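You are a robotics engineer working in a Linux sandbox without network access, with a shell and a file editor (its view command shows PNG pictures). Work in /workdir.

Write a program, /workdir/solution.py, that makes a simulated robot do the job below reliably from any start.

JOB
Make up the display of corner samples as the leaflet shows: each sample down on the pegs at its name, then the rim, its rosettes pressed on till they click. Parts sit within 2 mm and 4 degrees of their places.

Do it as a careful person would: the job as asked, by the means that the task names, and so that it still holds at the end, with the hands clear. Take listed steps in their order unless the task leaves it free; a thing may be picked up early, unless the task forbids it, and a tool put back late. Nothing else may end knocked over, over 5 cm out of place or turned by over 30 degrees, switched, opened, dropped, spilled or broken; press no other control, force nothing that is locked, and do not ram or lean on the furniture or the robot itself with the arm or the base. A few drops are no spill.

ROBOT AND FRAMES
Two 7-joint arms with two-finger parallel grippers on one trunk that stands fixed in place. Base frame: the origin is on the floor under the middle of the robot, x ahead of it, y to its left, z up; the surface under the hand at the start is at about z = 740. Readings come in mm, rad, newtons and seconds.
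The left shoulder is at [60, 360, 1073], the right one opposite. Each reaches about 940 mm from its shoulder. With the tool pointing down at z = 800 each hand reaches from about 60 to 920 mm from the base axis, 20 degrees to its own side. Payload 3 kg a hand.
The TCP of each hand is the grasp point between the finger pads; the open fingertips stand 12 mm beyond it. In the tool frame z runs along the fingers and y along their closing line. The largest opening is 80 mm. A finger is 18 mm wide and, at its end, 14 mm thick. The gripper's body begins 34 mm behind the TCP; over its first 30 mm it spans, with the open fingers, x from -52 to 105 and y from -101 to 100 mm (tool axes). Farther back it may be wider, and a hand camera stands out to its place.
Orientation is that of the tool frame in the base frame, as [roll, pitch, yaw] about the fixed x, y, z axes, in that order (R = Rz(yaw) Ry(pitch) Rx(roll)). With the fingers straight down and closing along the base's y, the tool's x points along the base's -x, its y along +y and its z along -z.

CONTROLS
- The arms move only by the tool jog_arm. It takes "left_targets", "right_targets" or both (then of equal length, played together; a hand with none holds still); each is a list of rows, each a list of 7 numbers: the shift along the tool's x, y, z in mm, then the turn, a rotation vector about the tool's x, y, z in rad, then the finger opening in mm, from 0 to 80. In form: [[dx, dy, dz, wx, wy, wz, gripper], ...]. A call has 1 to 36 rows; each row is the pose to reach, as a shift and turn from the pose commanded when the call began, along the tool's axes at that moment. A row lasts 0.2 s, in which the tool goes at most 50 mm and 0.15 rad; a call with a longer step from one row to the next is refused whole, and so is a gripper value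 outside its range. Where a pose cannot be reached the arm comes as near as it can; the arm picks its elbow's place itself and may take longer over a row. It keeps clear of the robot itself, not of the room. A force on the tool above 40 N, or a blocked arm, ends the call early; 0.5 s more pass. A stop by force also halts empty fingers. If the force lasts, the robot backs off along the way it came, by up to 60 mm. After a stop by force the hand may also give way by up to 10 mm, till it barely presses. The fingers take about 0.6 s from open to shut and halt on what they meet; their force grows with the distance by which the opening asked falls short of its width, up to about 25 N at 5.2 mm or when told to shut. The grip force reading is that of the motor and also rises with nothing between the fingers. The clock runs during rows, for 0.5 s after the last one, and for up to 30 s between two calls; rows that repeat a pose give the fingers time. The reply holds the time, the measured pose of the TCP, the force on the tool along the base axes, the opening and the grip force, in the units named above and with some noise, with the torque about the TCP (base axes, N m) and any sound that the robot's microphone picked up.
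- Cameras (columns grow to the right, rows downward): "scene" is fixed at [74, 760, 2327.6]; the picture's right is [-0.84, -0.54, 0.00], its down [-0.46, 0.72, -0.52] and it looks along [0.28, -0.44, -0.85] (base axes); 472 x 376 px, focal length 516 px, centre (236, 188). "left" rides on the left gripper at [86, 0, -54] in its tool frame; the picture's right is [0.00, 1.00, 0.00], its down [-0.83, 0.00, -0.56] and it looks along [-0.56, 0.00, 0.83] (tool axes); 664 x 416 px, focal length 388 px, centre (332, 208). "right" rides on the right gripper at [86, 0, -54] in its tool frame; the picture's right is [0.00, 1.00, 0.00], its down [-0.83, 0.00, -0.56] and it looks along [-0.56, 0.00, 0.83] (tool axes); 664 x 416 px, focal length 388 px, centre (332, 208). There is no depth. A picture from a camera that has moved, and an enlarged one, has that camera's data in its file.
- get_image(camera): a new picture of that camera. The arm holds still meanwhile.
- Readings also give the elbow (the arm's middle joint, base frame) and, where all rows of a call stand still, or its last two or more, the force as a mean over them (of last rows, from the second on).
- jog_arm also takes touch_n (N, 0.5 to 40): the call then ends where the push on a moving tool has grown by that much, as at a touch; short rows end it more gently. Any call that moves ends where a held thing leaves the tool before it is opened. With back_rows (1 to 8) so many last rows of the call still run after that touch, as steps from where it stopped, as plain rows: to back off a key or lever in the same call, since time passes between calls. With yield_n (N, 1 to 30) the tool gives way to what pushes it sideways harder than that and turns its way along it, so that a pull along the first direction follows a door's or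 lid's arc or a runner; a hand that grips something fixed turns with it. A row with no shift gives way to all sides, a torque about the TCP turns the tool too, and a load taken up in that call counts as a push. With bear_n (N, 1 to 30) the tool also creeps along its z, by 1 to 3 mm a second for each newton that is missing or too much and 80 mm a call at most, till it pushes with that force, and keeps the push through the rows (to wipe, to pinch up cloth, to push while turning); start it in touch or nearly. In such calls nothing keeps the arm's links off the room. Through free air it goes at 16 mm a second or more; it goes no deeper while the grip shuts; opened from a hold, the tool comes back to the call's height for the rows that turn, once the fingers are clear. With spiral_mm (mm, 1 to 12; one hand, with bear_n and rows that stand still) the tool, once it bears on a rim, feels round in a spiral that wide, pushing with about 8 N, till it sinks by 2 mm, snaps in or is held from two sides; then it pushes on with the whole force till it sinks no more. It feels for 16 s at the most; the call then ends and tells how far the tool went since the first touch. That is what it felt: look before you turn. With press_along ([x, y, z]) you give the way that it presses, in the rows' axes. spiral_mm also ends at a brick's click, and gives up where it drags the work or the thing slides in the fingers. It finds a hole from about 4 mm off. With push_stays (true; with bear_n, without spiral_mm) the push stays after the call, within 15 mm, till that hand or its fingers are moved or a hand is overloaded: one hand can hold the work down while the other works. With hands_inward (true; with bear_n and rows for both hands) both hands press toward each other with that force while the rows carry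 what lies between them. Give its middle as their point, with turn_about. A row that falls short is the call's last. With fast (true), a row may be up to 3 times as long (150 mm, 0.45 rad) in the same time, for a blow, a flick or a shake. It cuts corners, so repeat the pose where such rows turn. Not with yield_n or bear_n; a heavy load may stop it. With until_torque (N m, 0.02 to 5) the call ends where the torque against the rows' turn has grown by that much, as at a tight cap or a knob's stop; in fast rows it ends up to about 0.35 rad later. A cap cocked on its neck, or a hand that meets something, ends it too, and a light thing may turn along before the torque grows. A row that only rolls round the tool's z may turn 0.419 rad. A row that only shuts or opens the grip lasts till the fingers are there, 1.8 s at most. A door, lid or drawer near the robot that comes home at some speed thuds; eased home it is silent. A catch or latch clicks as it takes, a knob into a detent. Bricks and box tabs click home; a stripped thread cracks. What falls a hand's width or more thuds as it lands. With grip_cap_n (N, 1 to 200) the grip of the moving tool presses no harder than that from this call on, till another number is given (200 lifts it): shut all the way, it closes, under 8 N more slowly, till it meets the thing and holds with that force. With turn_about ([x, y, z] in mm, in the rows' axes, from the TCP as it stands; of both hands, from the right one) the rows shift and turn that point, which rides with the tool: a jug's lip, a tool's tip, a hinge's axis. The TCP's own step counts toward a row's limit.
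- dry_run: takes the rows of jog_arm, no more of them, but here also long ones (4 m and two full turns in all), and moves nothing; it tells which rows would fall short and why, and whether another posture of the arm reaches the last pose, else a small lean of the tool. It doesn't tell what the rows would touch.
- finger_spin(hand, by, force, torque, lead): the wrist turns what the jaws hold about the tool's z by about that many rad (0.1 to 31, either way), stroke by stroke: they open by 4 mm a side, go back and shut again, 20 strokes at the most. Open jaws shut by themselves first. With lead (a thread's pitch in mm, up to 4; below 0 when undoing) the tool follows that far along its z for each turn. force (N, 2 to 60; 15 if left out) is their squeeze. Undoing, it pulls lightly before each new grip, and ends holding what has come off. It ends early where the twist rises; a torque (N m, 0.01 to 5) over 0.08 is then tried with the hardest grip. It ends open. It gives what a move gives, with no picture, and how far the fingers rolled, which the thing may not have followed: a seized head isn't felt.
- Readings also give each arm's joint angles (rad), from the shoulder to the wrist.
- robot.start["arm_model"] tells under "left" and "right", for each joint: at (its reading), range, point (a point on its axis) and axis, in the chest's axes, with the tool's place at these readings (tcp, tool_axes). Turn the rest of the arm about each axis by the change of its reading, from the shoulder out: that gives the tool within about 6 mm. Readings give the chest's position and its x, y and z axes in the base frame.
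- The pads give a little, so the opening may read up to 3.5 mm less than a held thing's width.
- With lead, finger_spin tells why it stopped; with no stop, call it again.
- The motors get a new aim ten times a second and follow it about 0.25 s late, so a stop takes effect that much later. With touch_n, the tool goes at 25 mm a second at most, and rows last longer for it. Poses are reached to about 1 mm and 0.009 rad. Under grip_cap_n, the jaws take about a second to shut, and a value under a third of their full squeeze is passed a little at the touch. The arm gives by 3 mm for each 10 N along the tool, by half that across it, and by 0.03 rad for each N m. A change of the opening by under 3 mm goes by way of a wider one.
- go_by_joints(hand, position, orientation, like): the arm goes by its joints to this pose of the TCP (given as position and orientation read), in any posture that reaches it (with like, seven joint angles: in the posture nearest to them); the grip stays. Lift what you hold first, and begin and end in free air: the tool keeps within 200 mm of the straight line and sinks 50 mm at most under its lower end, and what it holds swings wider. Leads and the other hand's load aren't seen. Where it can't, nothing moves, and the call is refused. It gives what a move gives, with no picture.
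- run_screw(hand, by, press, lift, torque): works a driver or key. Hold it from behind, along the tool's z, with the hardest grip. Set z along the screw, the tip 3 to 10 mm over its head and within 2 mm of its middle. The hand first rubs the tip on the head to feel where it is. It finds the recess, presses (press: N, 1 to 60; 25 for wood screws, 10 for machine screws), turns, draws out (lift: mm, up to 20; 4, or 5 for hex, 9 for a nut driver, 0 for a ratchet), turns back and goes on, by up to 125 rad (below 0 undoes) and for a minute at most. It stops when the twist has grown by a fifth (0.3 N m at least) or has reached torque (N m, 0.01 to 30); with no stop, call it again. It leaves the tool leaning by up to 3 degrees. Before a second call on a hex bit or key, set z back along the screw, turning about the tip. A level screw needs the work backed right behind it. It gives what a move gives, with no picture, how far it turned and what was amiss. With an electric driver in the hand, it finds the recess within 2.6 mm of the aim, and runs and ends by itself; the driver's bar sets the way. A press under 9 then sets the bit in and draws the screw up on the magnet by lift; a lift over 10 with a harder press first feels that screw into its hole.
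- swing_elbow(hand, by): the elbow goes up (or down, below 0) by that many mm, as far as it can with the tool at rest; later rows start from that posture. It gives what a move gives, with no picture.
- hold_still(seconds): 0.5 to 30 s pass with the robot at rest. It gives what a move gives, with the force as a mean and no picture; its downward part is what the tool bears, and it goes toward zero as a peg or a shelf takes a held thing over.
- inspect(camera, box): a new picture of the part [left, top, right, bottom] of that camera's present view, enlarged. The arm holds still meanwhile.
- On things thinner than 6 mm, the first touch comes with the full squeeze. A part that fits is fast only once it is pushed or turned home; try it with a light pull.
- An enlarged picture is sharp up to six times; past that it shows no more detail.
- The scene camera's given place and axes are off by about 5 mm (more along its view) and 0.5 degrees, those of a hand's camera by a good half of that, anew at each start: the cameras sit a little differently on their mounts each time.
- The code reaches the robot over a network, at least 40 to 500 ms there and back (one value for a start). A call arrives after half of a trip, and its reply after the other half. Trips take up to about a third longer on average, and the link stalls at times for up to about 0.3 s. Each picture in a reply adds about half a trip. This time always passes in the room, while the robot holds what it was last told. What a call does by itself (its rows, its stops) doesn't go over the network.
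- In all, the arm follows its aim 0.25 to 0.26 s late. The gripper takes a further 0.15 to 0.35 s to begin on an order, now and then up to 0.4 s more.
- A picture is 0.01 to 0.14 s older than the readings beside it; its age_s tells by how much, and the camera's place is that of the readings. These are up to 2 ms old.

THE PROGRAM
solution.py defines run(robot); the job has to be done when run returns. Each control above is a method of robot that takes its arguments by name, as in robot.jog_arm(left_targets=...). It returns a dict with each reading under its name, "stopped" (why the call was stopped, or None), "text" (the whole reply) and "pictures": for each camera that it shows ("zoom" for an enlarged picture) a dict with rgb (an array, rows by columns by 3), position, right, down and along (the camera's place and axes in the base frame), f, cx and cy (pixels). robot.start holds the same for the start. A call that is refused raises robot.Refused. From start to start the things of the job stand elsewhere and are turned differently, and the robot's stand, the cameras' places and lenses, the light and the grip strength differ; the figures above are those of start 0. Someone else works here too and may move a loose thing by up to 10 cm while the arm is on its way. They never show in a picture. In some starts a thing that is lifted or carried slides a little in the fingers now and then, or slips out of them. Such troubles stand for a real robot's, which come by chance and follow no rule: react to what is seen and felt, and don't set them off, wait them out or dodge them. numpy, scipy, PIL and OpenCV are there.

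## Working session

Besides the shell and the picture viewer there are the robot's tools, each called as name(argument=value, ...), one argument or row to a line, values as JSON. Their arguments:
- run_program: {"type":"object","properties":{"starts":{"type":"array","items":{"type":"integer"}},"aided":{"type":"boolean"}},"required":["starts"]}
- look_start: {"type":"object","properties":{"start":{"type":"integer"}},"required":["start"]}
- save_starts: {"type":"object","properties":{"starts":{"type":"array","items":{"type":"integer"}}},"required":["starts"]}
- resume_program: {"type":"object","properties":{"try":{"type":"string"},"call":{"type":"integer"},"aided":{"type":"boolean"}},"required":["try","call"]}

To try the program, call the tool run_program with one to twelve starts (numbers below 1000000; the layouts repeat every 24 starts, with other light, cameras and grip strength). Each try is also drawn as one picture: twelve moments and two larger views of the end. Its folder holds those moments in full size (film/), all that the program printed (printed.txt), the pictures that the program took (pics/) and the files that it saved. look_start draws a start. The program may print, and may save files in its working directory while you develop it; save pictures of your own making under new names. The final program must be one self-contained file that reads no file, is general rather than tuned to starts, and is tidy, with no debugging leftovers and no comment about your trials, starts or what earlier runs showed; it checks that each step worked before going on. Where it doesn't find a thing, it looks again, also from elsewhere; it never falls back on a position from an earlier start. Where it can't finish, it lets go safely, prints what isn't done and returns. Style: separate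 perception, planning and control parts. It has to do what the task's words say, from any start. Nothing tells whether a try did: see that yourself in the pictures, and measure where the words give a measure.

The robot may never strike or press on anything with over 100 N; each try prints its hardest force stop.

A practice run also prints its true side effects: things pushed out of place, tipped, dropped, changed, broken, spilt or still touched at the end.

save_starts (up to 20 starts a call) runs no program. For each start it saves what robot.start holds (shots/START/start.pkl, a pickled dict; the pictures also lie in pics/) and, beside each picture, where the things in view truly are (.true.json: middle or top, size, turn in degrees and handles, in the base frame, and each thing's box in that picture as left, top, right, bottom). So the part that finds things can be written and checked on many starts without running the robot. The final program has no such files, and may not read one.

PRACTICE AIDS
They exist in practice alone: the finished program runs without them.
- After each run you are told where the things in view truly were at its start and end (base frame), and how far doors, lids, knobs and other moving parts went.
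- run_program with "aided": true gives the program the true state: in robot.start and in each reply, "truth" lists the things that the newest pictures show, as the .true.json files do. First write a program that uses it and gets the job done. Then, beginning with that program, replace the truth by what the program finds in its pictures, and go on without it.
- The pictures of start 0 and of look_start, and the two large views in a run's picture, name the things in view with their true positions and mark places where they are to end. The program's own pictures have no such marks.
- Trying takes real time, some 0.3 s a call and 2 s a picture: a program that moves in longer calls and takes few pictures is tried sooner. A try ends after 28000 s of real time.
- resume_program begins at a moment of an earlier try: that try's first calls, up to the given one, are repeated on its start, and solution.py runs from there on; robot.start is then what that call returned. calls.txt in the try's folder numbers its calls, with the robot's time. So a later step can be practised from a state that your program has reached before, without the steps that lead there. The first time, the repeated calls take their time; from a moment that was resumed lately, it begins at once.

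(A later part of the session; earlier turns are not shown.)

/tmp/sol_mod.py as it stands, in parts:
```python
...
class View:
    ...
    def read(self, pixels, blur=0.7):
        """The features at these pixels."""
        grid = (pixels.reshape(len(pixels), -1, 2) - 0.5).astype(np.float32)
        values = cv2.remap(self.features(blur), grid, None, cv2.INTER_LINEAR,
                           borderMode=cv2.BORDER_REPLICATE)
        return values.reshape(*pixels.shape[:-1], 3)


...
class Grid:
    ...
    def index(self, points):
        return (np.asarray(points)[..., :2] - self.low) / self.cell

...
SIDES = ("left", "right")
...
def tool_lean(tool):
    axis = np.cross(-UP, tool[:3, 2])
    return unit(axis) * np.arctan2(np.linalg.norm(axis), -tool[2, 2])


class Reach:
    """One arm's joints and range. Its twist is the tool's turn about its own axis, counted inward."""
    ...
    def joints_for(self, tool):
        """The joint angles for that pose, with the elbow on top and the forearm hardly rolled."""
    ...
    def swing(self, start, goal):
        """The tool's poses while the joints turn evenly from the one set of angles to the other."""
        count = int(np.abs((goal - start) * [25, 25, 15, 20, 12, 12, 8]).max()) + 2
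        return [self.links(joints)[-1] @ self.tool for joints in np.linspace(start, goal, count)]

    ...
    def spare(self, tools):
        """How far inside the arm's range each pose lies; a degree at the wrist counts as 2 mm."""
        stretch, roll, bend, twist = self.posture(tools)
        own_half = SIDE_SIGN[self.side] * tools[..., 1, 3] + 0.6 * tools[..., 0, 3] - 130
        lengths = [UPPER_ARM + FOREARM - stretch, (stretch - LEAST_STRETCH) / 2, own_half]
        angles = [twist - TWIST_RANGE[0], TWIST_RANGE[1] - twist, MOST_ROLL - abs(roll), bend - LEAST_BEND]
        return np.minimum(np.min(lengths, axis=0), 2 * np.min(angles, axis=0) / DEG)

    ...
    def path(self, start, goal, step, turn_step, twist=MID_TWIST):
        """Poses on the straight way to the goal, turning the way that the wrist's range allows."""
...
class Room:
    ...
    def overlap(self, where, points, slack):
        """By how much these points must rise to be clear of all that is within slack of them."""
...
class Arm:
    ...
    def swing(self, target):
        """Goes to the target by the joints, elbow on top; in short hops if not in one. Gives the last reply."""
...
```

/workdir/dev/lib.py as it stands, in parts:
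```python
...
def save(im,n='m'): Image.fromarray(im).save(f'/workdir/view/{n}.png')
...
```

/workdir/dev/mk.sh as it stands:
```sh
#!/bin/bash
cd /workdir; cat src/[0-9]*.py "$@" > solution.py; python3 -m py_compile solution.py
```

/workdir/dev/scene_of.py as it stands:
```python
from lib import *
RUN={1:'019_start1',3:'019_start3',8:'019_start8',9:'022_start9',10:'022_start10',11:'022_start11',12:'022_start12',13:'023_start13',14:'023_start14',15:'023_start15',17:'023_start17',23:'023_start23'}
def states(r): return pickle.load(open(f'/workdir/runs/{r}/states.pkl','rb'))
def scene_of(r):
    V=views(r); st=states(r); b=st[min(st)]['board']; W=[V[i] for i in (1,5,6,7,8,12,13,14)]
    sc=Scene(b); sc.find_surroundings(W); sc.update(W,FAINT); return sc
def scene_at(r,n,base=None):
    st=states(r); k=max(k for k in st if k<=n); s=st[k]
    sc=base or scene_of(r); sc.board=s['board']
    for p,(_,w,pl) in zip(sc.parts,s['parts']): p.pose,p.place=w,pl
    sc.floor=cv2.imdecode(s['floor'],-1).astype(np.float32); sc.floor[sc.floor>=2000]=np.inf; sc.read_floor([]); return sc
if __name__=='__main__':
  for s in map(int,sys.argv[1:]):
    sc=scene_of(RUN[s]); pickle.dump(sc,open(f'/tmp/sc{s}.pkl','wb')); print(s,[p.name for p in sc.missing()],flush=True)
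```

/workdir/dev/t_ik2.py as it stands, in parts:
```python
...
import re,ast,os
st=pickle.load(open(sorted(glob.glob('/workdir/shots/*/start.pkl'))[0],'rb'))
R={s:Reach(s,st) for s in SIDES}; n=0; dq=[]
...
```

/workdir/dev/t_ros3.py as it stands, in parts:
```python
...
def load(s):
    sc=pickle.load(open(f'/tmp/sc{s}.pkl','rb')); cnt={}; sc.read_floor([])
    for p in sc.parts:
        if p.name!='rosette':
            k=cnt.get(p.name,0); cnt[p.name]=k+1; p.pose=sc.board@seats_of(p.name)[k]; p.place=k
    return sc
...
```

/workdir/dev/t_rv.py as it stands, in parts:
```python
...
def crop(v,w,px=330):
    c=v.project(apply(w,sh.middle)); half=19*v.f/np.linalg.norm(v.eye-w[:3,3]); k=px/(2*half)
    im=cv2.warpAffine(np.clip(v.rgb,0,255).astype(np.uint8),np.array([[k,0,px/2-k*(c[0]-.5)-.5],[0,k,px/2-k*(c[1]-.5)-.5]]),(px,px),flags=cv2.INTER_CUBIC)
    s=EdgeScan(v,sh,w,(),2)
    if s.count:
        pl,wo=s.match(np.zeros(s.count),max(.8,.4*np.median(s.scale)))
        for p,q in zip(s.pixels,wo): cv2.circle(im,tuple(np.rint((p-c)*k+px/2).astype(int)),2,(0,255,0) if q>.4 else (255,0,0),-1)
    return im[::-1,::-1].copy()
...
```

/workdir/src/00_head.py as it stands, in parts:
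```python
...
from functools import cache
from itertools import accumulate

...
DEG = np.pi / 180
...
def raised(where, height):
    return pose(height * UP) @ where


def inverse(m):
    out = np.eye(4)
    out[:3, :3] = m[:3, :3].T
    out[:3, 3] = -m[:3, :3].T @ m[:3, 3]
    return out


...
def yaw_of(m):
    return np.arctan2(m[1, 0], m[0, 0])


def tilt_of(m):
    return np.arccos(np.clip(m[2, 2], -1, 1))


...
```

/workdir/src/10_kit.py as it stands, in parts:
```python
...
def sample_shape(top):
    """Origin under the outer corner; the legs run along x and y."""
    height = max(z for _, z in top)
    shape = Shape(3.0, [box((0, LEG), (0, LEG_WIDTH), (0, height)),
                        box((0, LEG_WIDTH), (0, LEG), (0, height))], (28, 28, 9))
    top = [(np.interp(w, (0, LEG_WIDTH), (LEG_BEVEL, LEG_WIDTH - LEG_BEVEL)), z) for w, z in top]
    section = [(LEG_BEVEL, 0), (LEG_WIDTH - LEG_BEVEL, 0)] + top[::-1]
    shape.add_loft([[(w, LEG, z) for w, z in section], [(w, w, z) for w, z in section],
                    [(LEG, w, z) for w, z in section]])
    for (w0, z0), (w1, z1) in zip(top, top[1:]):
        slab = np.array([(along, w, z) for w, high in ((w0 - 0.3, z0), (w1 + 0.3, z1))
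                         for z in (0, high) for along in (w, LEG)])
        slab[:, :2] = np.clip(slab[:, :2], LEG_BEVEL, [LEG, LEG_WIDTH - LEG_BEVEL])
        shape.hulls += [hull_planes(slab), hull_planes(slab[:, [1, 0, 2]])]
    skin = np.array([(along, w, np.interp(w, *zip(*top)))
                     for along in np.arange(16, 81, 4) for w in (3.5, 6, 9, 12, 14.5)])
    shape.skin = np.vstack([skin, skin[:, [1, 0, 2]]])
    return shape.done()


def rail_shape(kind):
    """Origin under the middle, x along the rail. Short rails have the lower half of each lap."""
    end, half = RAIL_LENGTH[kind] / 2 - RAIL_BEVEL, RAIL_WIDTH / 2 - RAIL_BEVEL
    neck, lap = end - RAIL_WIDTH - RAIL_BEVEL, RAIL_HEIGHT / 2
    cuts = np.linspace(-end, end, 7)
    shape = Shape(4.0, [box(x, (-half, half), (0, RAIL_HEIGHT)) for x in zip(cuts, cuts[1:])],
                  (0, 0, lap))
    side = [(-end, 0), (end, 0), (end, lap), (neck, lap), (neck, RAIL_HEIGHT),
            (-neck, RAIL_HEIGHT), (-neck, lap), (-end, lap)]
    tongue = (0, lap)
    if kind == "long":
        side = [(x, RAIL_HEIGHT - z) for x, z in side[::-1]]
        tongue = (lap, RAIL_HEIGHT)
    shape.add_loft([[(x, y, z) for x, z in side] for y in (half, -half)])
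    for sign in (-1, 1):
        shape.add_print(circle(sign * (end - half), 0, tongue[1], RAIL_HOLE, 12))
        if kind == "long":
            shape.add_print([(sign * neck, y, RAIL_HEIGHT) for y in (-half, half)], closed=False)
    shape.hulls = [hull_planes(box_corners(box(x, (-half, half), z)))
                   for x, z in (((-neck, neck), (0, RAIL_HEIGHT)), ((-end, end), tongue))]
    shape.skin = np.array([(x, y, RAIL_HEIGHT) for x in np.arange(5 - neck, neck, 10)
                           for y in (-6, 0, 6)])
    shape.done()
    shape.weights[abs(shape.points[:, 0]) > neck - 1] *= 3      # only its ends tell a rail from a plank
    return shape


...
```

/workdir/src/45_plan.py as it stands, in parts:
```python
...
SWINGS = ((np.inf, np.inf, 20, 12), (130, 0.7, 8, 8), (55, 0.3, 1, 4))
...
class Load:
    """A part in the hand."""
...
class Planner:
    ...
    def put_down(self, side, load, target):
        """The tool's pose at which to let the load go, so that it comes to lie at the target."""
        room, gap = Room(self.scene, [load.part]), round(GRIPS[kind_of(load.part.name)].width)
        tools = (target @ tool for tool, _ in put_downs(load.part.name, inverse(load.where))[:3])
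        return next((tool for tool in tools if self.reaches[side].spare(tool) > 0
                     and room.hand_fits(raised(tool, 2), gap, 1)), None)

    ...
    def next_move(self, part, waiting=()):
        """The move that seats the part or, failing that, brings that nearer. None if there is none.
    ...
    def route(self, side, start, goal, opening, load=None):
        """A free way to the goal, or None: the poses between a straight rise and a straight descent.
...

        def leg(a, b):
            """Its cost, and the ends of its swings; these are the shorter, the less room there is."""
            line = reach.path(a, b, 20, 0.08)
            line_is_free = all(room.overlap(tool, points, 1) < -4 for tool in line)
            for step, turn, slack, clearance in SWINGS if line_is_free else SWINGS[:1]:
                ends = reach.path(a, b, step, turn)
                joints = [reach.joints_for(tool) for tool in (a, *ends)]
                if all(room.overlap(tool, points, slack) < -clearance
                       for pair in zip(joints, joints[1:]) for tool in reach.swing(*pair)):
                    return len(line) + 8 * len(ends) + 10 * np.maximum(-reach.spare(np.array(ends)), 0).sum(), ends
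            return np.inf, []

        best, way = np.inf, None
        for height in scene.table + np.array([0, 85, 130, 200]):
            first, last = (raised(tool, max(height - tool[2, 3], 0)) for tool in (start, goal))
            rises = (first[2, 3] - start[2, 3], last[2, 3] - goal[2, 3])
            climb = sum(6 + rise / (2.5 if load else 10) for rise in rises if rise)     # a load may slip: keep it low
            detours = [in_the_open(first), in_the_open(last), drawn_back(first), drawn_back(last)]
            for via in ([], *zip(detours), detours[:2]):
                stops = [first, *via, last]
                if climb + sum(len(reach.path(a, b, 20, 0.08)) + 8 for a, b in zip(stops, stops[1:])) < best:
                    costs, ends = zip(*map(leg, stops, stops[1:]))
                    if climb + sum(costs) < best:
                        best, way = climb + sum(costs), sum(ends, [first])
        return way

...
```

```bash
cd /workdir && python3 - <<'EOF'
p='/workdir/src/45_plan.py'; s=open(p).read()
a=s[s.index('        def leg(a, b):'):s.index('        best, way = np.inf, None\n        for height')]
b='''        def can_swing(joints, end, slack, clearance):
            """Whether the swing between two sets of joint angles is free, and gets the tool to that end."""
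            tools = reach.swing(*joints)
            return (np.linalg.norm((tools[-1] - end)[:3, 3]) < 12
                    and all(room.overlap(tool, points, slack) < -clearance for tool in tools))

        def leg(a, b):
            """Its cost, and the ends of its swings; these are the shorter, the less room there is."""
            line = reach.path(a, b, 20, 0.08)
            line_is_free = all(room.overlap(tool, points, 1) < -4 for tool in line)
            for step, turn, slack, clearance in SWINGS if line_is_free else SWINGS[:1]:
                ends = reach.path(a, b, step, turn)
                joints = [reach.joints_for(tool) for tool in (a, *ends)]
                if all(can_swing(pair, end, slack, clearance) for pair, end in zip(pairwise(joints), ends)):
                    return len(line) + 8 * len(ends) + 10 * np.maximum(-reach.spare(np.array(ends)), 0).sum(), ends
            return np.inf, []

'''
s=s.replace(a,b).replace('for a, b in zip(stops, stops[1:])','for a, b in pairwise(stops)'); open(p,'w').write(s)
p='/workdir/src/00_head.py'; s=open(p).read(); open(p,'w').write(s.replace('from itertools import accumulate','from itertools import accumulate, pairwise'))
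p='/workdir/src/10_kit.py'; s=open(p).read(); open(p,'w').write(s.replace('in zip(top, top[1:])','in pairwise(top)').replace('in zip(cuts, cuts[1:])','in pairwise(cuts)'))
EOF
cat > dev/t_r105.py <<'EOF'
from lib import *
from scene_of import *
st=pickle.load(open(sorted(glob.glob('/workdir/shots/*/start.pkl'))[0],'rb'))
sc=scene_at('043_start105',636); pl=Planner(sc,{s:Reach(s,st) for s in SIDES})
part=[p for p in sc.parts if p.place is None][0]; print(part.name,part.middle,tilt_of(part.pose)/DEG)
m=pl.next_move(part); print(m.pick.side,m.pick.tool[:3,3],tool_lean(m.pick.tool)/DEG,m.pick.cost,m.target[:3,3],yaw_of(m.target)/DEG)
where=inverse(m.pick.tool)@m.pick.stance; load=Load(part,m.pick.hold,where,where)
t=pl.put_down(m.pick.side,load,m.target); r=pl.reaches[m.pick.side]
print(t[:3,3],tool_lean(t)/DEG,r.spare(t),r.joints_for(t))
way=pl.route(m.pick.side,raised(m.pick.tool,50),raised(t,57),21,load)
for w in way: print(w[:3,3].round(),r.spare(w).round(),r.joints_for(w))
EOF
dev/py t_r105.py
```

```text
rosette [ 876.13 -391.06  748.65] 43.51506002012342
right [ 880.31 -390.82  757.37] [  1.94 -21.43   0.  ] 19.06274087359866 [ 439.58 -304.29  739.33] 135.0
[ 436.87 -301.84  759.43] [18.53 16.82 -0.  ] 43.7483862444548 [ 0.07  0.38  0.01  2.52  0.62  0.61 -2.86]
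[ 880. -391.  807.] 47.0 [-0.04  1.07  0.    1.2   0.1   0.5  -0.19]
[ 437. -302.  816.] 52.0 [ 0.06  0.2   0.    2.57  0.52  0.72 -2.75]
```

```bash
cd /workdir && dev/mk.sh && awk 'length>120' solution.py | wc -l && cp solution.py /tmp/final_v2.py && rm -rf /tmp/src_bak6 && cp -r src /tmp/src_bak6
```

```text
0
```

run_program(
  starts=[112,113,114,115,116,117,118,119,120,121,122,123],
)

```text
start 112: the program ran to its end; ended at 1324 s after 718 calls; force stops 0; side effects: none; picture: runs/045_start112/film.png
truly, at the start (base frame, mm): gold corner sample middle [573.0, 164.0, 761.0], turned 135.0 degrees; black corner sample middle [679.0, -396.0, 760.0], turned 135.0 degrees; red corner sample middle [709.0, 164.0, 761.0], turned 135.0 degrees; white corner sample middle [770.0, -396.0, 761.0], turned 135.0 degrees; green corner sample middle [542.0, -396.0, 760.0], turned 135.0 degrees; brown corner sample middle [664.0, 164.0, 761.0], turned 135.0 degrees; blue corner sample middle [633.0, -396.0, 761.0], turned 135.0 degrees; silver corner sample middle [527.0, 164.0, 761.0], turned 135.0 degrees; orange corner sample middle [588.0, -396.0, 760.0], turned 135.0 degrees; purple corner sample middle [755.0, 164.0, 761.0], turned 135.0 degrees; beige corner sample middle [724.0, -396.0, 760.0], turned 135.0 degrees; pink corner sample middle [618.0, 164.0, 761.0], turned 135.0 degrees; short rim rail middle [665.0, 259.0, 758.0], turned 0.0 degrees; long rim rail middle [680.0, -491.0, 758.0], turned 0.0 degrees; short rim rail middle [637.0, 397.0, 747.0], turned -163.0 degrees; long rim rail middle [704.0, -603.0, 752.0], turned -12.0 degrees
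truly, at the end (base frame, mm): gold corner sample middle [718.0, -27.0, 764.0], turned -135.0 degrees; black corner sample middle [719.0, -72.0, 763.0], turned -135.0 degrees; red corner sample middle [719.0, -117.0, 764.0], turned -135.0 degrees; white corner sample middle [719.0, -163.0, 764.0], turned -135.0 degrees; green corner sample middle [719.0, -209.0, 763.0], turned -135.0 degrees; brown corner sample middle [719.0, -254.0, 764.0], turned -135.0 degrees; blue corner sample middle [587.0, -27.0, 764.0], turned -134.0 degrees; silver corner sample middle [588.0, -72.0, 764.0], turned -135.0 degrees; orange corner sample middle [588.0, -118.0, 763.0], turned -135.0 degrees; purple corner sample middle [588.0, -163.0, 764.0], turned -135.0 degrees; beige corner sample middle [588.0, -209.0, 763.0], turned -135.0 degrees; pink corner sample middle [588.0, -255.0, 764.0], turned -135.0 degrees; short rim rail middle [652.0, 55.0, 761.0], turned 0.0 degrees; long rim rail middle [512.0, -117.0, 761.0], turned 90.0 degrees; short rim rail middle [654.0, -287.0, 761.0], turned 0.0 degrees; long rim rail middle [794.0, -115.0, 761.0], turned 90.0 degrees
Setback: the blue sample is not where it was.
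The display is made up.

start 113: the program ran to its end; ended at 1295 s after 692 calls; force stops 0; side effects: none; picture: runs/045_start113/film.png
truly, at the start (base frame, mm): gold corner sample middle [577.0, 320.0, 761.0], turned 133.0 degrees; black corner sample middle [679.0, -246.0, 760.0], turned 135.0 degrees; red corner sample middle [713.0, 314.0, 761.0], turned 133.0 degrees; white corner sample middle [770.0, -246.0, 761.0], turned 135.0 degrees; green corner sample middle [542.0, -246.0, 760.0], turned 135.0 degrees; brown corner sample middle [668.0, 316.0, 761.0], turned 133.0 degrees; blue corner sample middle [633.0, -246.0, 761.0], turned 135.0 degrees; silver corner sample middle [532.0, 321.0, 761.0], turned 133.0 degrees; orange corner sample middle [588.0, -246.0, 760.0], turned 135.0 degrees; purple corner sample middle [759.0, 312.0, 761.0], turned 133.0 degrees; beige corner sample middle [724.0, -246.0, 760.0], turned 135.0 degrees; pink corner sample middle [622.0, 318.0, 761.0], turned 133.0 degrees; short rim rail middle [673.0, 411.0, 758.0], turned -2.0 degrees; long rim rail middle [680.0, -341.0, 758.0], turned 0.0 degrees; short rim rail middle [639.0, 502.0, 755.0], turned -163.0 degrees; long rim rail middle [621.0, -464.0, 747.0], turned 160.0 degrees
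truly, at the end (base frame, mm): gold corner sample middle [719.0, 123.0, 764.0], turned -135.0 degrees; black corner sample middle [719.0, 77.0, 763.0], turned -135.0 degrees; red corner sample middle [718.0, 32.0, 764.0], turned -134.0 degrees; white corner sample middle [718.0, -14.0, 764.0], turned -135.0 degrees; green corner sample middle [719.0, -59.0, 763.0], turned -135.0 degrees; brown corner sample middle [719.0, -105.0, 764.0], turned -135.0 degrees; blue corner sample middle [588.0, 123.0, 764.0], turned -135.0 degrees; silver corner sample middle [587.0, 77.0, 764.0], turned -135.0 degrees; orange corner sample middle [587.0, 32.0, 763.0], turned -135.0 degrees; purple corner sample middle [588.0, -14.0, 764.0], turned -135.0 degrees; beige corner sample middle [587.0, -59.0, 763.0], turned -135.0 degrees; pink corner sample middle [588.0, -105.0, 764.0], turned -135.0 degrees; short rim rail middle [653.0, 205.0, 761.0], turned 0.0 degrees; long rim rail middle [512.0, 34.0, 761.0], turned 90.0 degrees; short rim rail middle [653.0, -137.0, 761.0], turned 0.0 degrees; long rim rail middle [794.0, 34.0, 761.0], turned -90.0 degrees
The display is made up.

start 114: the program ran to its end; ended at 1452 s after 686 calls; force stops 0; side effects: none; picture: runs/045_start114/film.png
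truly, at the start (base frame, mm): gold corner sample middle [577.0, 170.0, 761.0], turned 140.0 degrees; black corner sample middle [679.0, -396.0, 760.0], turned 135.0 degrees; red corner sample middle [713.0, 182.0, 761.0], turned 140.0 degrees; white corner sample middle [770.0, -396.0, 761.0], turned 135.0 degrees; green corner sample middle [542.0, -396.0, 760.0], turned 135.0 degrees; brown corner sample middle [668.0, 178.0, 761.0], turned 140.0 degrees; blue corner sample middle [633.0, -396.0, 761.0], turned 135.0 degrees; silver corner sample middle [532.0, 166.0, 761.0], turned 140.0 degrees; orange corner sample middle [588.0, -396.0, 760.0], turned 135.0 degrees; purple corner sample middle [758.0, 187.0, 761.0], turned 140.0 degrees; beige corner sample middle [724.0, -396.0, 760.0], turned 135.0 degrees; pink corner sample middle [622.0, 174.0, 761.0], turned 140.0 degrees; short rim rail middle [660.0, 273.0, 758.0], turned 5.0 degrees; long rim rail middle [680.0, -491.0, 758.0], turned 0.0 degrees; short rim rail middle [565.0, 364.0, 747.0], turned 19.0 degrees; long rim rail middle [810.0, -550.0, 758.0], turned -2.0 degrees
truly, at the end (base frame, mm): gold corner sample middle [718.0, -29.0, 764.0], turned -135.0 degrees; black corner sample middle [719.0, -74.0, 763.0], turned -135.0 degrees; red corner sample middle [719.0, -120.0, 764.0], turned -135.0 degrees; white corner sample middle [718.0, -165.0, 764.0], turned -135.0 degrees; green corner sample middle [718.0, -210.0, 763.0], turned -135.0 degrees; brown corner sample middle [719.0, -256.0, 764.0], turned -135.0 degrees; blue corner sample middle [588.0, -28.0, 764.0], turned -135.0 degrees; silver corner sample middle [588.0, -74.0, 764.0], turned -135.0 degrees; orange corner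 sample middle [588.0, -119.0, 763.0], turned -135.0 degrees; purple corner sample middle [587.0, -164.0, 764.0], turned -135.0 degrees; beige corner sample middle [587.0, -210.0, 763.0], turned -135.0 degrees; pink corner sample middle [587.0, -256.0, 764.0], turned -135.0 degrees; short rim rail middle [653.0, 54.0, 761.0], turned 0.0 degrees; long rim rail middle [512.0, -117.0, 761.0], turned 90.0 degrees; short rim rail middle [653.0, -288.0, 761.0], turned 180.0 degrees; long rim rail middle [794.0, -118.0, 761.0], turned 90.0 degrees
Setback: a long rail slipped out of the fingers.
Setback: a long rail slipped out of the fingers.
The display is made up.

start 115: the program ran to its end; ended at 1119 s after 641 calls; force stops 0; side effects: none; picture: runs/045_start115/film.png
truly, at the start (base frame, mm): gold corner sample middle [573.0, 314.0, 761.0], turned 135.0 degrees; black corner sample middle [691.0, -263.0, 760.0], turned 135.0 degrees; red corner sample middle [709.0, 314.0, 761.0], turned 135.0 degrees; white corner sample middle [782.0, -263.0, 761.0], turned 135.0 degrees; green corner sample middle [453.0, -248.0, 751.0], turned 127.0 degrees; brown corner sample middle [664.0, 314.0, 761.0], turned 135.0 degrees; blue corner sample middle [645.0, -263.0, 761.0], turned 135.0 degrees; silver corner sample middle [527.0, 314.0, 761.0], turned 135.0 degrees; orange corner sample middle [600.0, -263.0, 760.0], turned 135.0 degrees; purple corner sample middle [755.0, 314.0, 761.0], turned 135.0 degrees; beige corner sample middle [736.0, -263.0, 760.0], turned 135.0 degrees; pink corner sample middle [618.0, 314.0, 761.0], turned 135.0 degrees; short rim rail middle [665.0, 409.0, 758.0], turned 0.0 degrees; long rim rail middle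 [692.0, -358.0, 758.0], turned 0.0 degrees; short rim rail middle [616.0, 533.0, 747.0], turned -170.0 degrees; long rim rail middle [761.0, -461.0, 754.0], turned -21.0 degrees
truly, at the end (base frame, mm): gold corner sample middle [720.0, 123.0, 764.0], turned -135.0 degrees; black corner sample middle [720.0, 77.0, 763.0], turned -135.0 degrees; red corner sample middle [720.0, 32.0, 764.0], turned -135.0 degrees; white corner sample middle [721.0, -14.0, 764.0], turned -135.0 degrees; green corner sample middle [720.0, -58.0, 763.0], turned -135.0 degrees; brown corner sample middle [721.0, -104.0, 764.0], turned -135.0 degrees; blue corner sample middle [589.0, 123.0, 764.0], turned -135.0 degrees; silver corner sample middle [589.0, 77.0, 764.0], turned -135.0 degrees; orange corner sample middle [589.0, 32.0, 763.0], turned -135.0 degrees; purple corner sample middle [589.0, -14.0, 764.0], turned -135.0 degrees; beige corner sample middle [590.0, -59.0, 763.0], turned -135.0 degrees; pink corner sample middle [589.0, -105.0, 764.0], turned -135.0 degrees; short rim rail middle [655.0, 205.0, 761.0], turned 0.0 degrees; long rim rail middle [514.0, 34.0, 761.0], turned 90.0 degrees; short rim rail middle [655.0, -137.0, 761.0], turned 180.0 degrees; long rim rail middle [796.0, 34.0, 761.0], turned 90.0 degrees
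The display is made up.

start 116: the program ran to its end; ended at 1252 s after 667 calls; force stops 0; side effects: none; picture: runs/045_start116/film.png
truly, at the start (base frame, mm): gold corner sample middle [573.0, 264.0, 761.0], turned 135.0 degrees; black corner sample middle [684.0, -306.0, 760.0], turned 133.0 degrees; red corner sample middle [709.0, 264.0, 761.0], turned 135.0 degrees; white corner sample middle [775.0, -308.0, 761.0], turned 133.0 degrees; green corner sample middle [547.0, -302.0, 760.0], turned 133.0 degrees; brown corner sample middle [664.0, 264.0, 761.0], turned 135.0 degrees; blue corner sample middle [638.0, -304.0, 761.0], turned 133.0 degrees; silver corner sample middle [527.0, 264.0, 761.0], turned 135.0 degrees; orange corner sample middle [593.0, -303.0, 760.0], turned 133.0 degrees; purple corner sample middle [755.0, 264.0, 761.0], turned 135.0 degrees; beige corner sample middle [729.0, -307.0, 760.0], turned 133.0 degrees; pink corner sample middle [618.0, 264.0, 761.0], turned 135.0 degrees; short rim rail middle [665.0, 359.0, 758.0], turned 0.0 degrees; long rim rail middle [682.0, -401.0, 758.0], turned -2.0 degrees; short rim rail middle [661.0, 460.0, 752.0], turned 171.0 degrees; long rim rail middle [681.0, -449.0, 758.0], turned -2.0 degrees
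truly, at the end (base frame, mm): gold corner sample middle [719.0, 74.0, 764.0], turned -135.0 degrees; black corner sample middle [719.0, 29.0, 763.0], turned -135.0 degrees; red corner sample middle [720.0, -17.0, 764.0], turned -135.0 degrees; white corner sample middle [719.0, -62.0, 764.0], turned -135.0 degrees; green corner sample middle [720.0, -108.0, 763.0], turned -135.0 degrees; brown corner sample middle [719.0, -154.0, 764.0], turned -135.0 degrees; blue corner sample middle [588.0, 74.0, 764.0], turned -135.0 degrees; silver corner sample middle [588.0, 29.0, 764.0], turned -135.0 degrees; orange corner sample middle [588.0, -17.0, 763.0], turned -135.0 degrees; purple corner sample middle [588.0, -62.0, 764.0], turned -135.0 degrees; beige corner sample middle [589.0, -108.0, 763.0], turned -135.0 degrees; pink corner sample middle [589.0, -153.0, 764.0], turned -135.0 degrees; short rim rail middle [654.0, 157.0, 761.0], turned 0.0 degrees; long rim rail middle [795.0, -15.0, 761.0], turned 90.0 degrees; short rim rail middle [654.0, -186.0, 761.0], turned 0.0 degrees; long rim rail middle [513.0, -15.0, 761.0], turned 90.0 degrees
Setback: the pink sample is not where it was.
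The display is made up.

start 117: the program ran to its end; ended at 2907 s after 1188 calls; force stops 0; side effects: none; picture: runs/045_start117/film.png
truly, at the start (base frame, mm): gold corner sample middle [617.0, 265.0, 761.0], turned 136.0 degrees; black corner sample middle [729.0, -296.0, 760.0], turned 135.0 degrees; red corner sample middle [753.0, 267.0, 761.0], turned 136.0 degrees; white corner sample middle [820.0, -296.0, 761.0], turned 135.0 degrees; green corner sample middle [592.0, -296.0, 760.0], turned 135.0 degrees; brown corner sample middle [708.0, 267.0, 761.0], turned 136.0 degrees; blue corner sample middle [683.0, -296.0, 761.0], turned 135.0 degrees; silver corner sample middle [571.0, 265.0, 761.0], turned 136.0 degrees; orange corner sample middle [638.0, -296.0, 760.0], turned 135.0 degrees; purple corner sample middle [799.0, 268.0, 761.0], turned 136.0 degrees; beige corner sample middle [774.0, -296.0, 760.0], turned 135.0 degrees; pink corner sample middle [662.0, 266.0, 761.0], turned 136.0 degrees; short rim rail middle [708.0, 362.0, 758.0], turned 1.0 degrees; long rim rail middle [730.0, -391.0, 758.0], turned 0.0 degrees; short rim rail middle [658.0, 438.0, 755.0], turned -7.0 degrees; long rim rail middle [695.0, -507.0, 753.0], turned 161.0 degrees
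truly, at the end (base frame, mm): gold corner sample middle [780.0, 82.0, 764.0], turned -127.0 degrees; black corner sample middle [786.0, 37.0, 763.0], turned -127.0 degrees; red corner sample middle [791.0, -8.0, 764.0], turned -127.0 degrees; white corner sample middle [797.0, -53.0, 764.0], turned -127.0 degrees; green corner sample middle [803.0, -98.0, 763.0], turned -127.0 degrees; brown corner sample middle [810.0, -143.0, 764.0], turned -127.0 degrees; blue corner sample middle [650.0, 65.0, 764.0], turned -127.0 degrees; silver corner sample middle [656.0, 20.0, 764.0], turned -127.0 degrees; orange corner sample middle [662.0, -25.0, 763.0], turned -127.0 degrees; purple corner sample middle [668.0, -70.0, 764.0], turned -127.0 degrees; beige corner sample middle [674.0, -115.0, 763.0], turned -127.0 degrees; pink corner sample middle [681.0, -161.0, 764.0], turned -127.0 degrees; short rim rail middle [704.0, 155.0, 761.0], turned 8.0 degrees; long rim rail middle [496.0, -41.0, 747.0], turned 90.0 degrees; short rim rail middle [749.0, -184.0, 761.0], turned -172.0 degrees; long rim rail middle [695.0, -507.0, 753.0], turned 161.0 degrees
Setback: the orange sample slipped out of the fingers.
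Setback: the right arm was stopped: stopped in row 1 (right hand): the held thing left the tool; the commanded pose is now the measured one.
Setback: the pink sample slipped out of the fingers.
Setback: the pink sample slipped out of the fingers.
Setback: a short rail slipped out of the fingers.
Setback: a long rail does not sit in its place.
Setback: a long rail does not sit in its place.
Setback: a long rail does not sit in its place.
Setback: a long rail sits askew in the fingers.
Setback: a long rail does not sit in its place.
Setback: a long rail does not sit in its place.
Setback: a long rail does not sit in its place.
Setback: a long rail does not sit in its place.
Setback: a long rail does not sit in its place.
Setback: a long rail slipped out of the fingers.
Stop: a long rail could not be seated.
Not done: a long rail, a long rail, a rosette, a rosette, a rosette, a rosette.

start 118: the program ran to its end; ended at 1281 s after 656 calls; force stops 0; side effects: none; picture: runs/045_start118/film.png
truly, at the start (base frame, mm): gold corner sample middle [572.0, 316.0, 761.0], turned 139.0 degrees; black corner sample middle [677.0, -263.0, 760.0], turned 134.0 degrees; red corner sample middle [708.0, 325.0, 761.0], turned 139.0 degrees; white corner sample middle [768.0, -265.0, 761.0], turned 134.0 degrees; green corner sample middle [540.0, -260.0, 760.0], turned 134.0 degrees; brown corner sample middle [662.0, 322.0, 761.0], turned 139.0 degrees; blue corner sample middle [631.0, -262.0, 761.0], turned 134.0 degrees; silver corner sample middle [526.0, 313.0, 761.0], turned 139.0 degrees; orange corner sample middle [586.0, -261.0, 760.0], turned 134.0 degrees; purple corner sample middle [753.0, 328.0, 761.0], turned 139.0 degrees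; beige corner sample middle [722.0, -264.0, 760.0], turned 134.0 degrees; pink corner sample middle [617.0, 319.0, 761.0], turned 139.0 degrees; short rim rail middle [657.0, 417.0, 758.0], turned 4.0 degrees; long rim rail middle [527.0, -366.0, 758.0], turned 177.0 degrees; short rim rail middle [653.0, 525.0, 747.0], turned 1.0 degrees; long rim rail middle [569.0, -446.0, 747.0], turned 0.0 degrees
truly, at the end (base frame, mm): gold corner sample middle [720.0, 126.0, 764.0], turned -136.0 degrees; black corner sample middle [719.0, 80.0, 763.0], turned -136.0 degrees; red corner sample middle [719.0, 35.0, 764.0], turned -136.0 degrees; white corner sample middle [718.0, -10.0, 764.0], turned -136.0 degrees; green corner sample middle [718.0, -56.0, 763.0], turned -136.0 degrees; brown corner sample middle [717.0, -101.0, 764.0], turned -136.0 degrees; blue corner sample middle [589.0, 128.0, 764.0], turned -136.0 degrees; silver corner sample middle [589.0, 83.0, 764.0], turned -136.0 degrees; orange corner sample middle [589.0, 37.0, 763.0], turned -136.0 degrees; purple corner sample middle [588.0, -8.0, 764.0], turned -136.0 degrees; beige corner sample middle [587.0, -54.0, 763.0], turned -136.0 degrees; pink corner sample middle [586.0, -100.0, 764.0], turned -136.0 degrees; short rim rail middle [651.0, -133.0, 761.0], turned -1.0 degrees; long rim rail middle [513.0, 41.0, 761.0], turned 89.0 degrees; short rim rail middle [656.0, 209.0, 761.0], turned -1.0 degrees; long rim rail middle [795.0, 36.0, 761.0], turned 89.0 degrees
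The display is made up.

start 119: the program ran to its end; ended at 1564 s after 748 calls; force stops 0; side effects: none; picture: runs/045_start119/film.png
truly, at the start (base frame, mm): gold corner sample middle [573.0, 323.0, 761.0], turned 132.0 degrees; black corner sample middle [679.0, -246.0, 760.0], turned 135.0 degrees; red corner sample middle [709.0, 314.0, 761.0], turned 132.0 degrees; white corner sample middle [770.0, -246.0, 761.0], turned 135.0 degrees; green corner sample middle [542.0, -246.0, 760.0], turned 135.0 degrees; brown corner sample middle [664.0, 317.0, 761.0], turned 132.0 degrees; blue corner sample middle [633.0, -246.0, 761.0], turned 135.0 degrees; silver corner sample middle [527.0, 325.0, 761.0], turned 132.0 degrees; orange corner sample middle [588.0, -246.0, 760.0], turned 135.0 degrees; purple corner sample middle [754.0, 312.0, 761.0], turned 132.0 degrees; beige corner sample middle [724.0, -246.0, 760.0], turned 135.0 degrees; pink corner sample middle [618.0, 320.0, 761.0], turned 132.0 degrees; short rim rail middle [670.0, 412.0, 758.0], turned -3.0 degrees; long rim rail middle [614.0, -457.0, 747.0], turned -175.0 degrees; short rim rail middle [635.0, 550.0, 747.0], turned 20.0 degrees; long rim rail middle [695.0, -389.0, 758.0], turned 4.0 degrees
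truly, at the end (base frame, mm): gold corner sample middle [719.0, 123.0, 764.0], turned -135.0 degrees; black corner sample middle [719.0, 77.0, 763.0], turned -135.0 degrees; red corner sample middle [719.0, 32.0, 764.0], turned -135.0 degrees; white corner sample middle [718.0, -14.0, 764.0], turned -135.0 degrees; green corner sample middle [718.0, -59.0, 763.0], turned -135.0 degrees; brown corner sample middle [718.0, -105.0, 764.0], turned -135.0 degrees; blue corner sample middle [588.0, 123.0, 764.0], turned -135.0 degrees; silver corner sample middle [588.0, 78.0, 764.0], turned -135.0 degrees; orange corner sample middle [588.0, 33.0, 763.0], turned -135.0 degrees; purple corner sample middle [587.0, -13.0, 764.0], turned -135.0 degrees; beige corner sample middle [587.0, -59.0, 763.0], turned -135.0 degrees; pink corner sample middle [586.0, -104.0, 764.0], turned -135.0 degrees; short rim rail middle [652.0, -137.0, 761.0], turned 0.0 degrees; long rim rail middle [794.0, 33.0, 761.0], turned 90.0 degrees; short rim rail middle [654.0, 205.0, 761.0], turned 0.0 degrees; long rim rail middle [512.0, 35.0, 761.0], turned 90.0 degrees
Setback: the white sample is not where it was.
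Setback: the silver sample slipped out of the fingers.
Setback: a short rail is not where it was.
Setback: a short rail slipped out of the fingers.
Setback: a rosette slipped out of the fingers.
Setback: there is no way to take a rosette.
Setback: there is no way to take a rosette.
Setback: there is no way to take a rosette.
Setback: there is no way to take a rosette.
Setback: there is no way to take a rosette.
Setback: there is no way to take a rosette.
Setback: there is no way to take a rosette.
Setback: there is no way to take a rosette.
Setback: there is no way to take a rosette.
Stop: a rosette could not be seated.
Not done: a rosette, a rosette.

start 120: the program ran to its end; ended at 561 s after 301 calls; force stops 0; side effects: none; picture: runs/045_start120/film.png
truly, at the start (base frame, mm): gold corner sample middle [566.0, 212.0, 761.0], turned 137.0 degrees; black corner sample middle [679.0, -346.0, 760.0], turned 135.0 degrees; red corner sample middle [702.0, 216.0, 761.0], turned 137.0 degrees; white corner sample middle [770.0, -346.0, 761.0], turned 135.0 degrees; green corner sample middle [543.0, -346.0, 760.0], turned 135.0 degrees; brown corner sample middle [656.0, 215.0, 761.0], turned 137.0 degrees; blue corner sample middle [634.0, -346.0, 761.0], turned 135.0 degrees; silver corner sample middle [520.0, 210.0, 761.0], turned 137.0 degrees; orange corner sample middle [588.0, -346.0, 760.0], turned 135.0 degrees; purple corner sample middle [747.0, 218.0, 761.0], turned 137.0 degrees; beige corner sample middle [725.0, -346.0, 760.0], turned 135.0 degrees; pink corner sample middle [611.0, 213.0, 761.0], turned 137.0 degrees; short rim rail middle [654.0, 310.0, 758.0], turned 2.0 degrees; long rim rail middle [680.0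, -441.0, 758.0], turned 0.0 degrees; short rim rail middle [653.0, 358.0, 758.0], turned 2.0 degrees; long rim rail middle [680.0, -489.0, 758.0], turned 0.0 degrees
truly, at the end (base frame, mm): gold corner sample middle [721.0, 23.0, 764.0], turned -135.0 degrees; black corner sample middle [721.0, -22.0, 763.0], turned -135.0 degrees; red corner sample middle [720.0, -68.0, 764.0], turned -135.0 degrees; white corner sample middle [770.0, -346.0, 761.0], turned 135.0 degrees; green corner sample middle [411.0, -140.0, 749.0], turned 90.0 degrees; brown corner sample middle [283.0, 54.0, 750.0], turned 135.0 degrees; blue corner sample middle [409.0, -276.0, 750.0], turned 89.0 degrees; silver corner sample middle [405.0, 114.0, 750.0], turned 136.0 degrees; orange corner sample middle [374.0, -36.0, 749.0], turned 136.0 degrees; purple corner sample middle [747.0, 218.0, 761.0], turned 137.0 degrees; beige corner sample middle [410.0, -410.0, 749.0], turned 180.0 degrees; pink corner sample middle [553.0, 217.0, 761.0], turned 136.0 degrees; short rim rail middle [654.0, 310.0, 758.0], turned 2.0 degrees; long rim rail middle [680.0, -441.0, 758.0], turned 0.0 degrees; short rim rail middle [653.0, 358.0, 758.0], turned 2.0 degrees; long rim rail middle [680.0, -489.0, 758.0], turned 0.0 degrees
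Setback: the pink sample is not where it was.
Setback: the white sample is not where it was.
Setback: the white sample is not where it was.
Setback: the white sample is not where it was.
Setback: the white sample is not where it was.
Setback: the white sample is not where it was.
Setback: the white sample is not where it was.
Setback: the white sample is not where it was.
Setback: the white sample is not where it was.
Setback: the white sample is not where it was.
Setback: the white sample is not where it was.
Stop: the white sample could not be seated.
Not done: the white sample, the green sample, the walnut sample, the blue sample, the silver sample, the orange sample, the plum sample, the pine sample, the pink sample, a short rail, a short rail, a long rail, a long rail, a rosette, a rosette, a rosette, a rosette.

start 121: the program ran to its end; ended at 1311 s after 743 calls; force stops 1, the hardest at 40 N; side effects: none; picture: runs/045_start121/film.png
truly, at the start (base frame, mm): gold corner sample middle [569.0, 235.0, 761.0], turned 135.0 degrees; black corner sample middle [679.0, -346.0, 760.0], turned 135.0 degrees; red corner sample middle [706.0, 234.0, 761.0], turned 135.0 degrees; white corner sample middle [770.0, -346.0, 761.0], turned 135.0 degrees; green corner sample middle [542.0, -346.0, 760.0], turned 135.0 degrees; brown corner sample middle [660.0, 234.0, 761.0], turned 135.0 degrees; blue corner sample middle [633.0, -346.0, 761.0], turned 135.0 degrees; silver corner sample middle [524.0, 235.0, 761.0], turned 135.0 degrees; orange corner sample middle [588.0, -346.0, 760.0], turned 135.0 degrees; purple corner sample middle [751.0, 234.0, 761.0], turned 135.0 degrees; beige corner sample middle [724.0, -346.0, 760.0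], turned 135.0 degrees; pink corner sample middle [615.0, 235.0, 761.0], turned 135.0 degrees; short rim rail middle [662.0, 329.0, 758.0], turned 0.0 degrees; long rim rail middle [680.0, -441.0, 758.0], turned 0.0 degrees; short rim rail middle [609.0, 427.0, 755.0], turned -156.0 degrees; long rim rail middle [680.0, -489.0, 758.0], turned 0.0 degrees
truly, at the end (base frame, mm): gold corner sample middle [720.0, 22.0, 764.0], turned -135.0 degrees; black corner sample middle [720.0, -23.0, 763.0], turned -135.0 degrees; red corner sample middle [720.0, -69.0, 764.0], turned -135.0 degrees; white corner sample middle [720.0, -114.0, 764.0], turned -135.0 degrees; green corner sample middle [719.0, -159.0, 763.0], turned -135.0 degrees; brown corner sample middle [720.0, -205.0, 764.0], turned -135.0 degrees; blue corner sample middle [589.0, 23.0, 764.0], turned -135.0 degrees; silver corner sample middle [589.0, -23.0, 764.0], turned -136.0 degrees; orange corner sample middle [589.0, -68.0, 763.0], turned -135.0 degrees; purple corner sample middle [588.0, -114.0, 764.0], turned -135.0 degrees; beige corner sample middle [589.0, -160.0, 763.0], turned -135.0 degrees; pink corner sample middle [589.0, -205.0, 764.0], turned -135.0 degrees; short rim rail middle [654.0, 105.0, 761.0], turned 0.0 degrees; long rim rail middle [514.0, -67.0, 761.0], turned 90.0 degrees; short rim rail middle [654.0, -237.0, 761.0], turned 0.0 degrees; long rim rail middle [795.0, -66.0, 761.0], turned 90.0 degrees
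Setback: the green sample slipped out of the fingers.
Setback: the plum sample slipped out of the fingers.
Setback: the plum sample slipped out of the fingers.
The display is made up.

start 122: the program ran to its end; ended at 791 s after 462 calls; force stops 10, the hardest at 53 N; side effects: none; picture: runs/045_start122/film.png
truly, at the start (base frame, mm): gold corner sample middle [565.0, 336.0, 761.0], turned 133.0 degrees; black corner sample middle [690.0, -252.0, 760.0], turned 135.0 degrees; red corner sample middle [702.0, 330.0, 761.0], turned 133.0 degrees; white corner sample middle [781.0, -252.0, 761.0], turned 135.0 degrees; green corner sample middle [553.0, -252.0, 760.0], turned 135.0 degrees; brown corner sample middle [656.0, 332.0, 761.0], turned 133.0 degrees; blue corner sample middle [644.0, -252.0, 761.0], turned 135.0 degrees; silver corner sample middle [520.0, 338.0, 761.0], turned 133.0 degrees; orange corner sample middle [599.0, -252.0, 760.0], turned 135.0 degrees; purple corner sample middle [747.0, 328.0, 761.0], turned 133.0 degrees; beige corner sample middle [735.0, -252.0, 760.0], turned 135.0 degrees; pink corner sample middle [611.0, 334.0, 761.0], turned 133.0 degrees; short rim rail middle [662.0, 427.0, 758.0], turned -2.0 degrees; long rim rail middle [691.0, -347.0, 758.0], turned 0.0 degrees; short rim rail middle [680.0, 518.0, 747.0], turned -177.0 degrees; long rim rail middle [734.0, -477.0, 747.0], turned 21.0 degrees
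truly, at the end (base frame, mm): gold corner sample middle [720.0, 123.0, 764.0], turned -135.0 degrees; black corner sample middle [720.0, 78.0, 763.0], turned -135.0 degrees; red corner sample middle [721.0, 32.0, 764.0], turned -135.0 degrees; white corner sample middle [721.0, -14.0, 764.0], turned -135.0 degrees; green corner sample middle [721.0, -59.0, 763.0], turned -135.0 degrees; brown corner sample middle [721.0, -105.0, 764.0], turned -135.0 degrees; blue corner sample middle [589.0, 123.0, 764.0], turned -135.0 degrees; silver corner sample middle [589.0, 77.0, 764.0], turned -135.0 degrees; orange corner sample middle [590.0, 32.0, 763.0], turned -135.0 degrees; purple corner sample middle [590.0, -13.0, 764.0], turned -135.0 degrees; beige corner sample middle [590.0, -59.0, 763.0], turned -135.0 degrees; pink corner sample middle [590.0, -104.0, 764.0], turned -135.0 degrees; short rim rail middle [655.0, 205.0, 761.0], turned 0.0 degrees; long rim rail middle [691.0, -347.0, 758.0], turned 0.0 degrees; short rim rail middle [655.0, -137.0, 761.0], turned -180.0 degrees; long rim rail middle [734.0, -477.0, 747.0], turned 21.0 degrees
Setback: the orange sample is not where it was.
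Setback: the right arm was stopped: stopped (right hand): the force on the tool passed its limit at 40 N (the readings are from after the stop); the commanded pose is now the measured one.
Setback: the right arm was stopped: stopped (right hand): the force on the tool passed its limit at 41 N (the readings are from after the stop); the commanded pose is now the measured one.
Setback: the right arm was stopped: stopped (right hand): the force on the tool passed its limit at 40 N (the readings are from after the stop); the commanded pose is now the measured one.
Setback: the right arm was stopped: stopped (right hand): the force on the tool passed its limit at 40 N (the readings are from after the stop); the commanded pose is now the measured one.
Setback: the right arm was stopped: stopped (right hand): the force on the tool passed its limit at 46 N (the readings are from after the stop); the commanded pose is now the measured one.
Setback: the right arm was stopped: stopped (right hand): the force on the tool passed its limit at 47 N (the readings are from after the stop); the commanded pose is now the measured one.
Setback: the right arm was stopped: stopped (right hand): the force on the tool passed its limit at 40 N (the readings are from after the stop); the commanded pose is now the measured one.
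Setback: the right arm was stopped: stopped (right hand): the force on the tool passed its limit at 53 N (the readings are from after the stop); the commanded pose is now the measured one.
Setback: the right arm was stopped: stopped (right hand): the force on the tool passed its limit at 40 N (the readings are from after the stop); the commanded pose is now the measured one.
Setback: the right arm was stopped: stopped (right hand): the force on the tool passed its limit at 40 N (the readings are from after the stop); the commanded pose is now the measured one.
Stop: a long rail could not be seated.
Not done: a long rail, a long rail, a rosette, a rosette, a rosette, a rosette.

start 123: the program ran to its end; ended at 1243 s after 697 calls; force stops 0; side effects: none; picture: runs/045_start123/film.png
truly, at the start (base frame, mm): gold corner sample middle [573.0, 214.0, 761.0], turned 135.0 degrees; black corner sample middle [679.0, -346.0, 760.0], turned 135.0 degrees; red corner sample middle [709.0, 214.0, 761.0], turned 135.0 degrees; white corner sample middle [770.0, -346.0, 761.0], turned 135.0 degrees; green corner sample middle [542.0, -346.0, 760.0], turned 135.0 degrees; brown corner sample middle [664.0, 214.0, 761.0], turned 135.0 degrees; blue corner sample middle [633.0, -346.0, 761.0], turned 135.0 degrees; silver corner sample middle [527.0, 214.0, 761.0], turned 135.0 degrees; orange corner sample middle [588.0, -346.0, 760.0], turned 135.0 degrees; purple corner sample middle [755.0, 214.0, 761.0], turned 135.0 degrees; beige corner sample middle [724.0, -346.0, 760.0], turned 135.0 degrees; pink corner sample middle [618.0, 214.0, 761.0], turned 135.0 degrees; short rim rail middle [556.0, 326.0, 758.0], turned -174.0 degrees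; long rim rail middle [680.0, -441.0, 758.0], turned 0.0 degrees; short rim rail middle [675.0, 452.0, 747.0], turned 23.0 degrees; long rim rail middle [680.0, -489.0, 758.0], turned 0.0 degrees
truly, at the end (base frame, mm): gold corner sample middle [713.0, 17.0, 764.0], turned -136.0 degrees; black corner sample middle [713.0, -28.0, 763.0], turned -135.0 degrees; red corner sample middle [712.0, -73.0, 764.0], turned -135.0 degrees; white corner sample middle [711.0, -119.0, 764.0], turned -136.0 degrees; green corner sample middle [712.0, -164.0, 763.0], turned -135.0 degrees; brown corner sample middle [711.0, -210.0, 764.0], turned -135.0 degrees; blue corner sample middle [582.0, 18.0, 764.0], turned -135.0 degrees; silver corner sample middle [582.0, -27.0, 764.0], turned -135.0 degrees; orange corner sample middle [582.0, -73.0, 763.0], turned -136.0 degrees; purple corner sample middle [581.0, -118.0, 764.0], turned -135.0 degrees; beige corner sample middle [581.0, -164.0, 763.0], turned -135.0 degrees; pink corner sample middle [580.0, -209.0, 764.0], turned -135.0 degrees; short rim rail middle [648.0, 100.0, 761.0], turned 180.0 degrees; long rim rail middle [788.0, -73.0, 761.0], turned 90.0 degrees; short rim rail middle [646.0, -242.0, 761.0], turned 180.0 degrees; long rim rail middle [506.0, -70.0, 761.0], turned 89.0 degrees
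Setback: the silver sample slipped out of the fingers.
Setback: the blue sample is not where it was.
The display is made up.
```

```bash
cd /workdir && dev/mk.sh dev/dbg.py && python3 - <<'EOF'
from PIL import Image
ims=[Image.open(f'/workdir/runs/045_start{s}/film.png').crop((0,600,1280,1000)) for s in (117,119,122)]
m=Image.new('RGB',(1280,1200))
for k,im in enumerate(ims): m.paste(im,(0,400*k))
m.save('/workdir/view/m.png')
EOF
```

```text
(no output)
```

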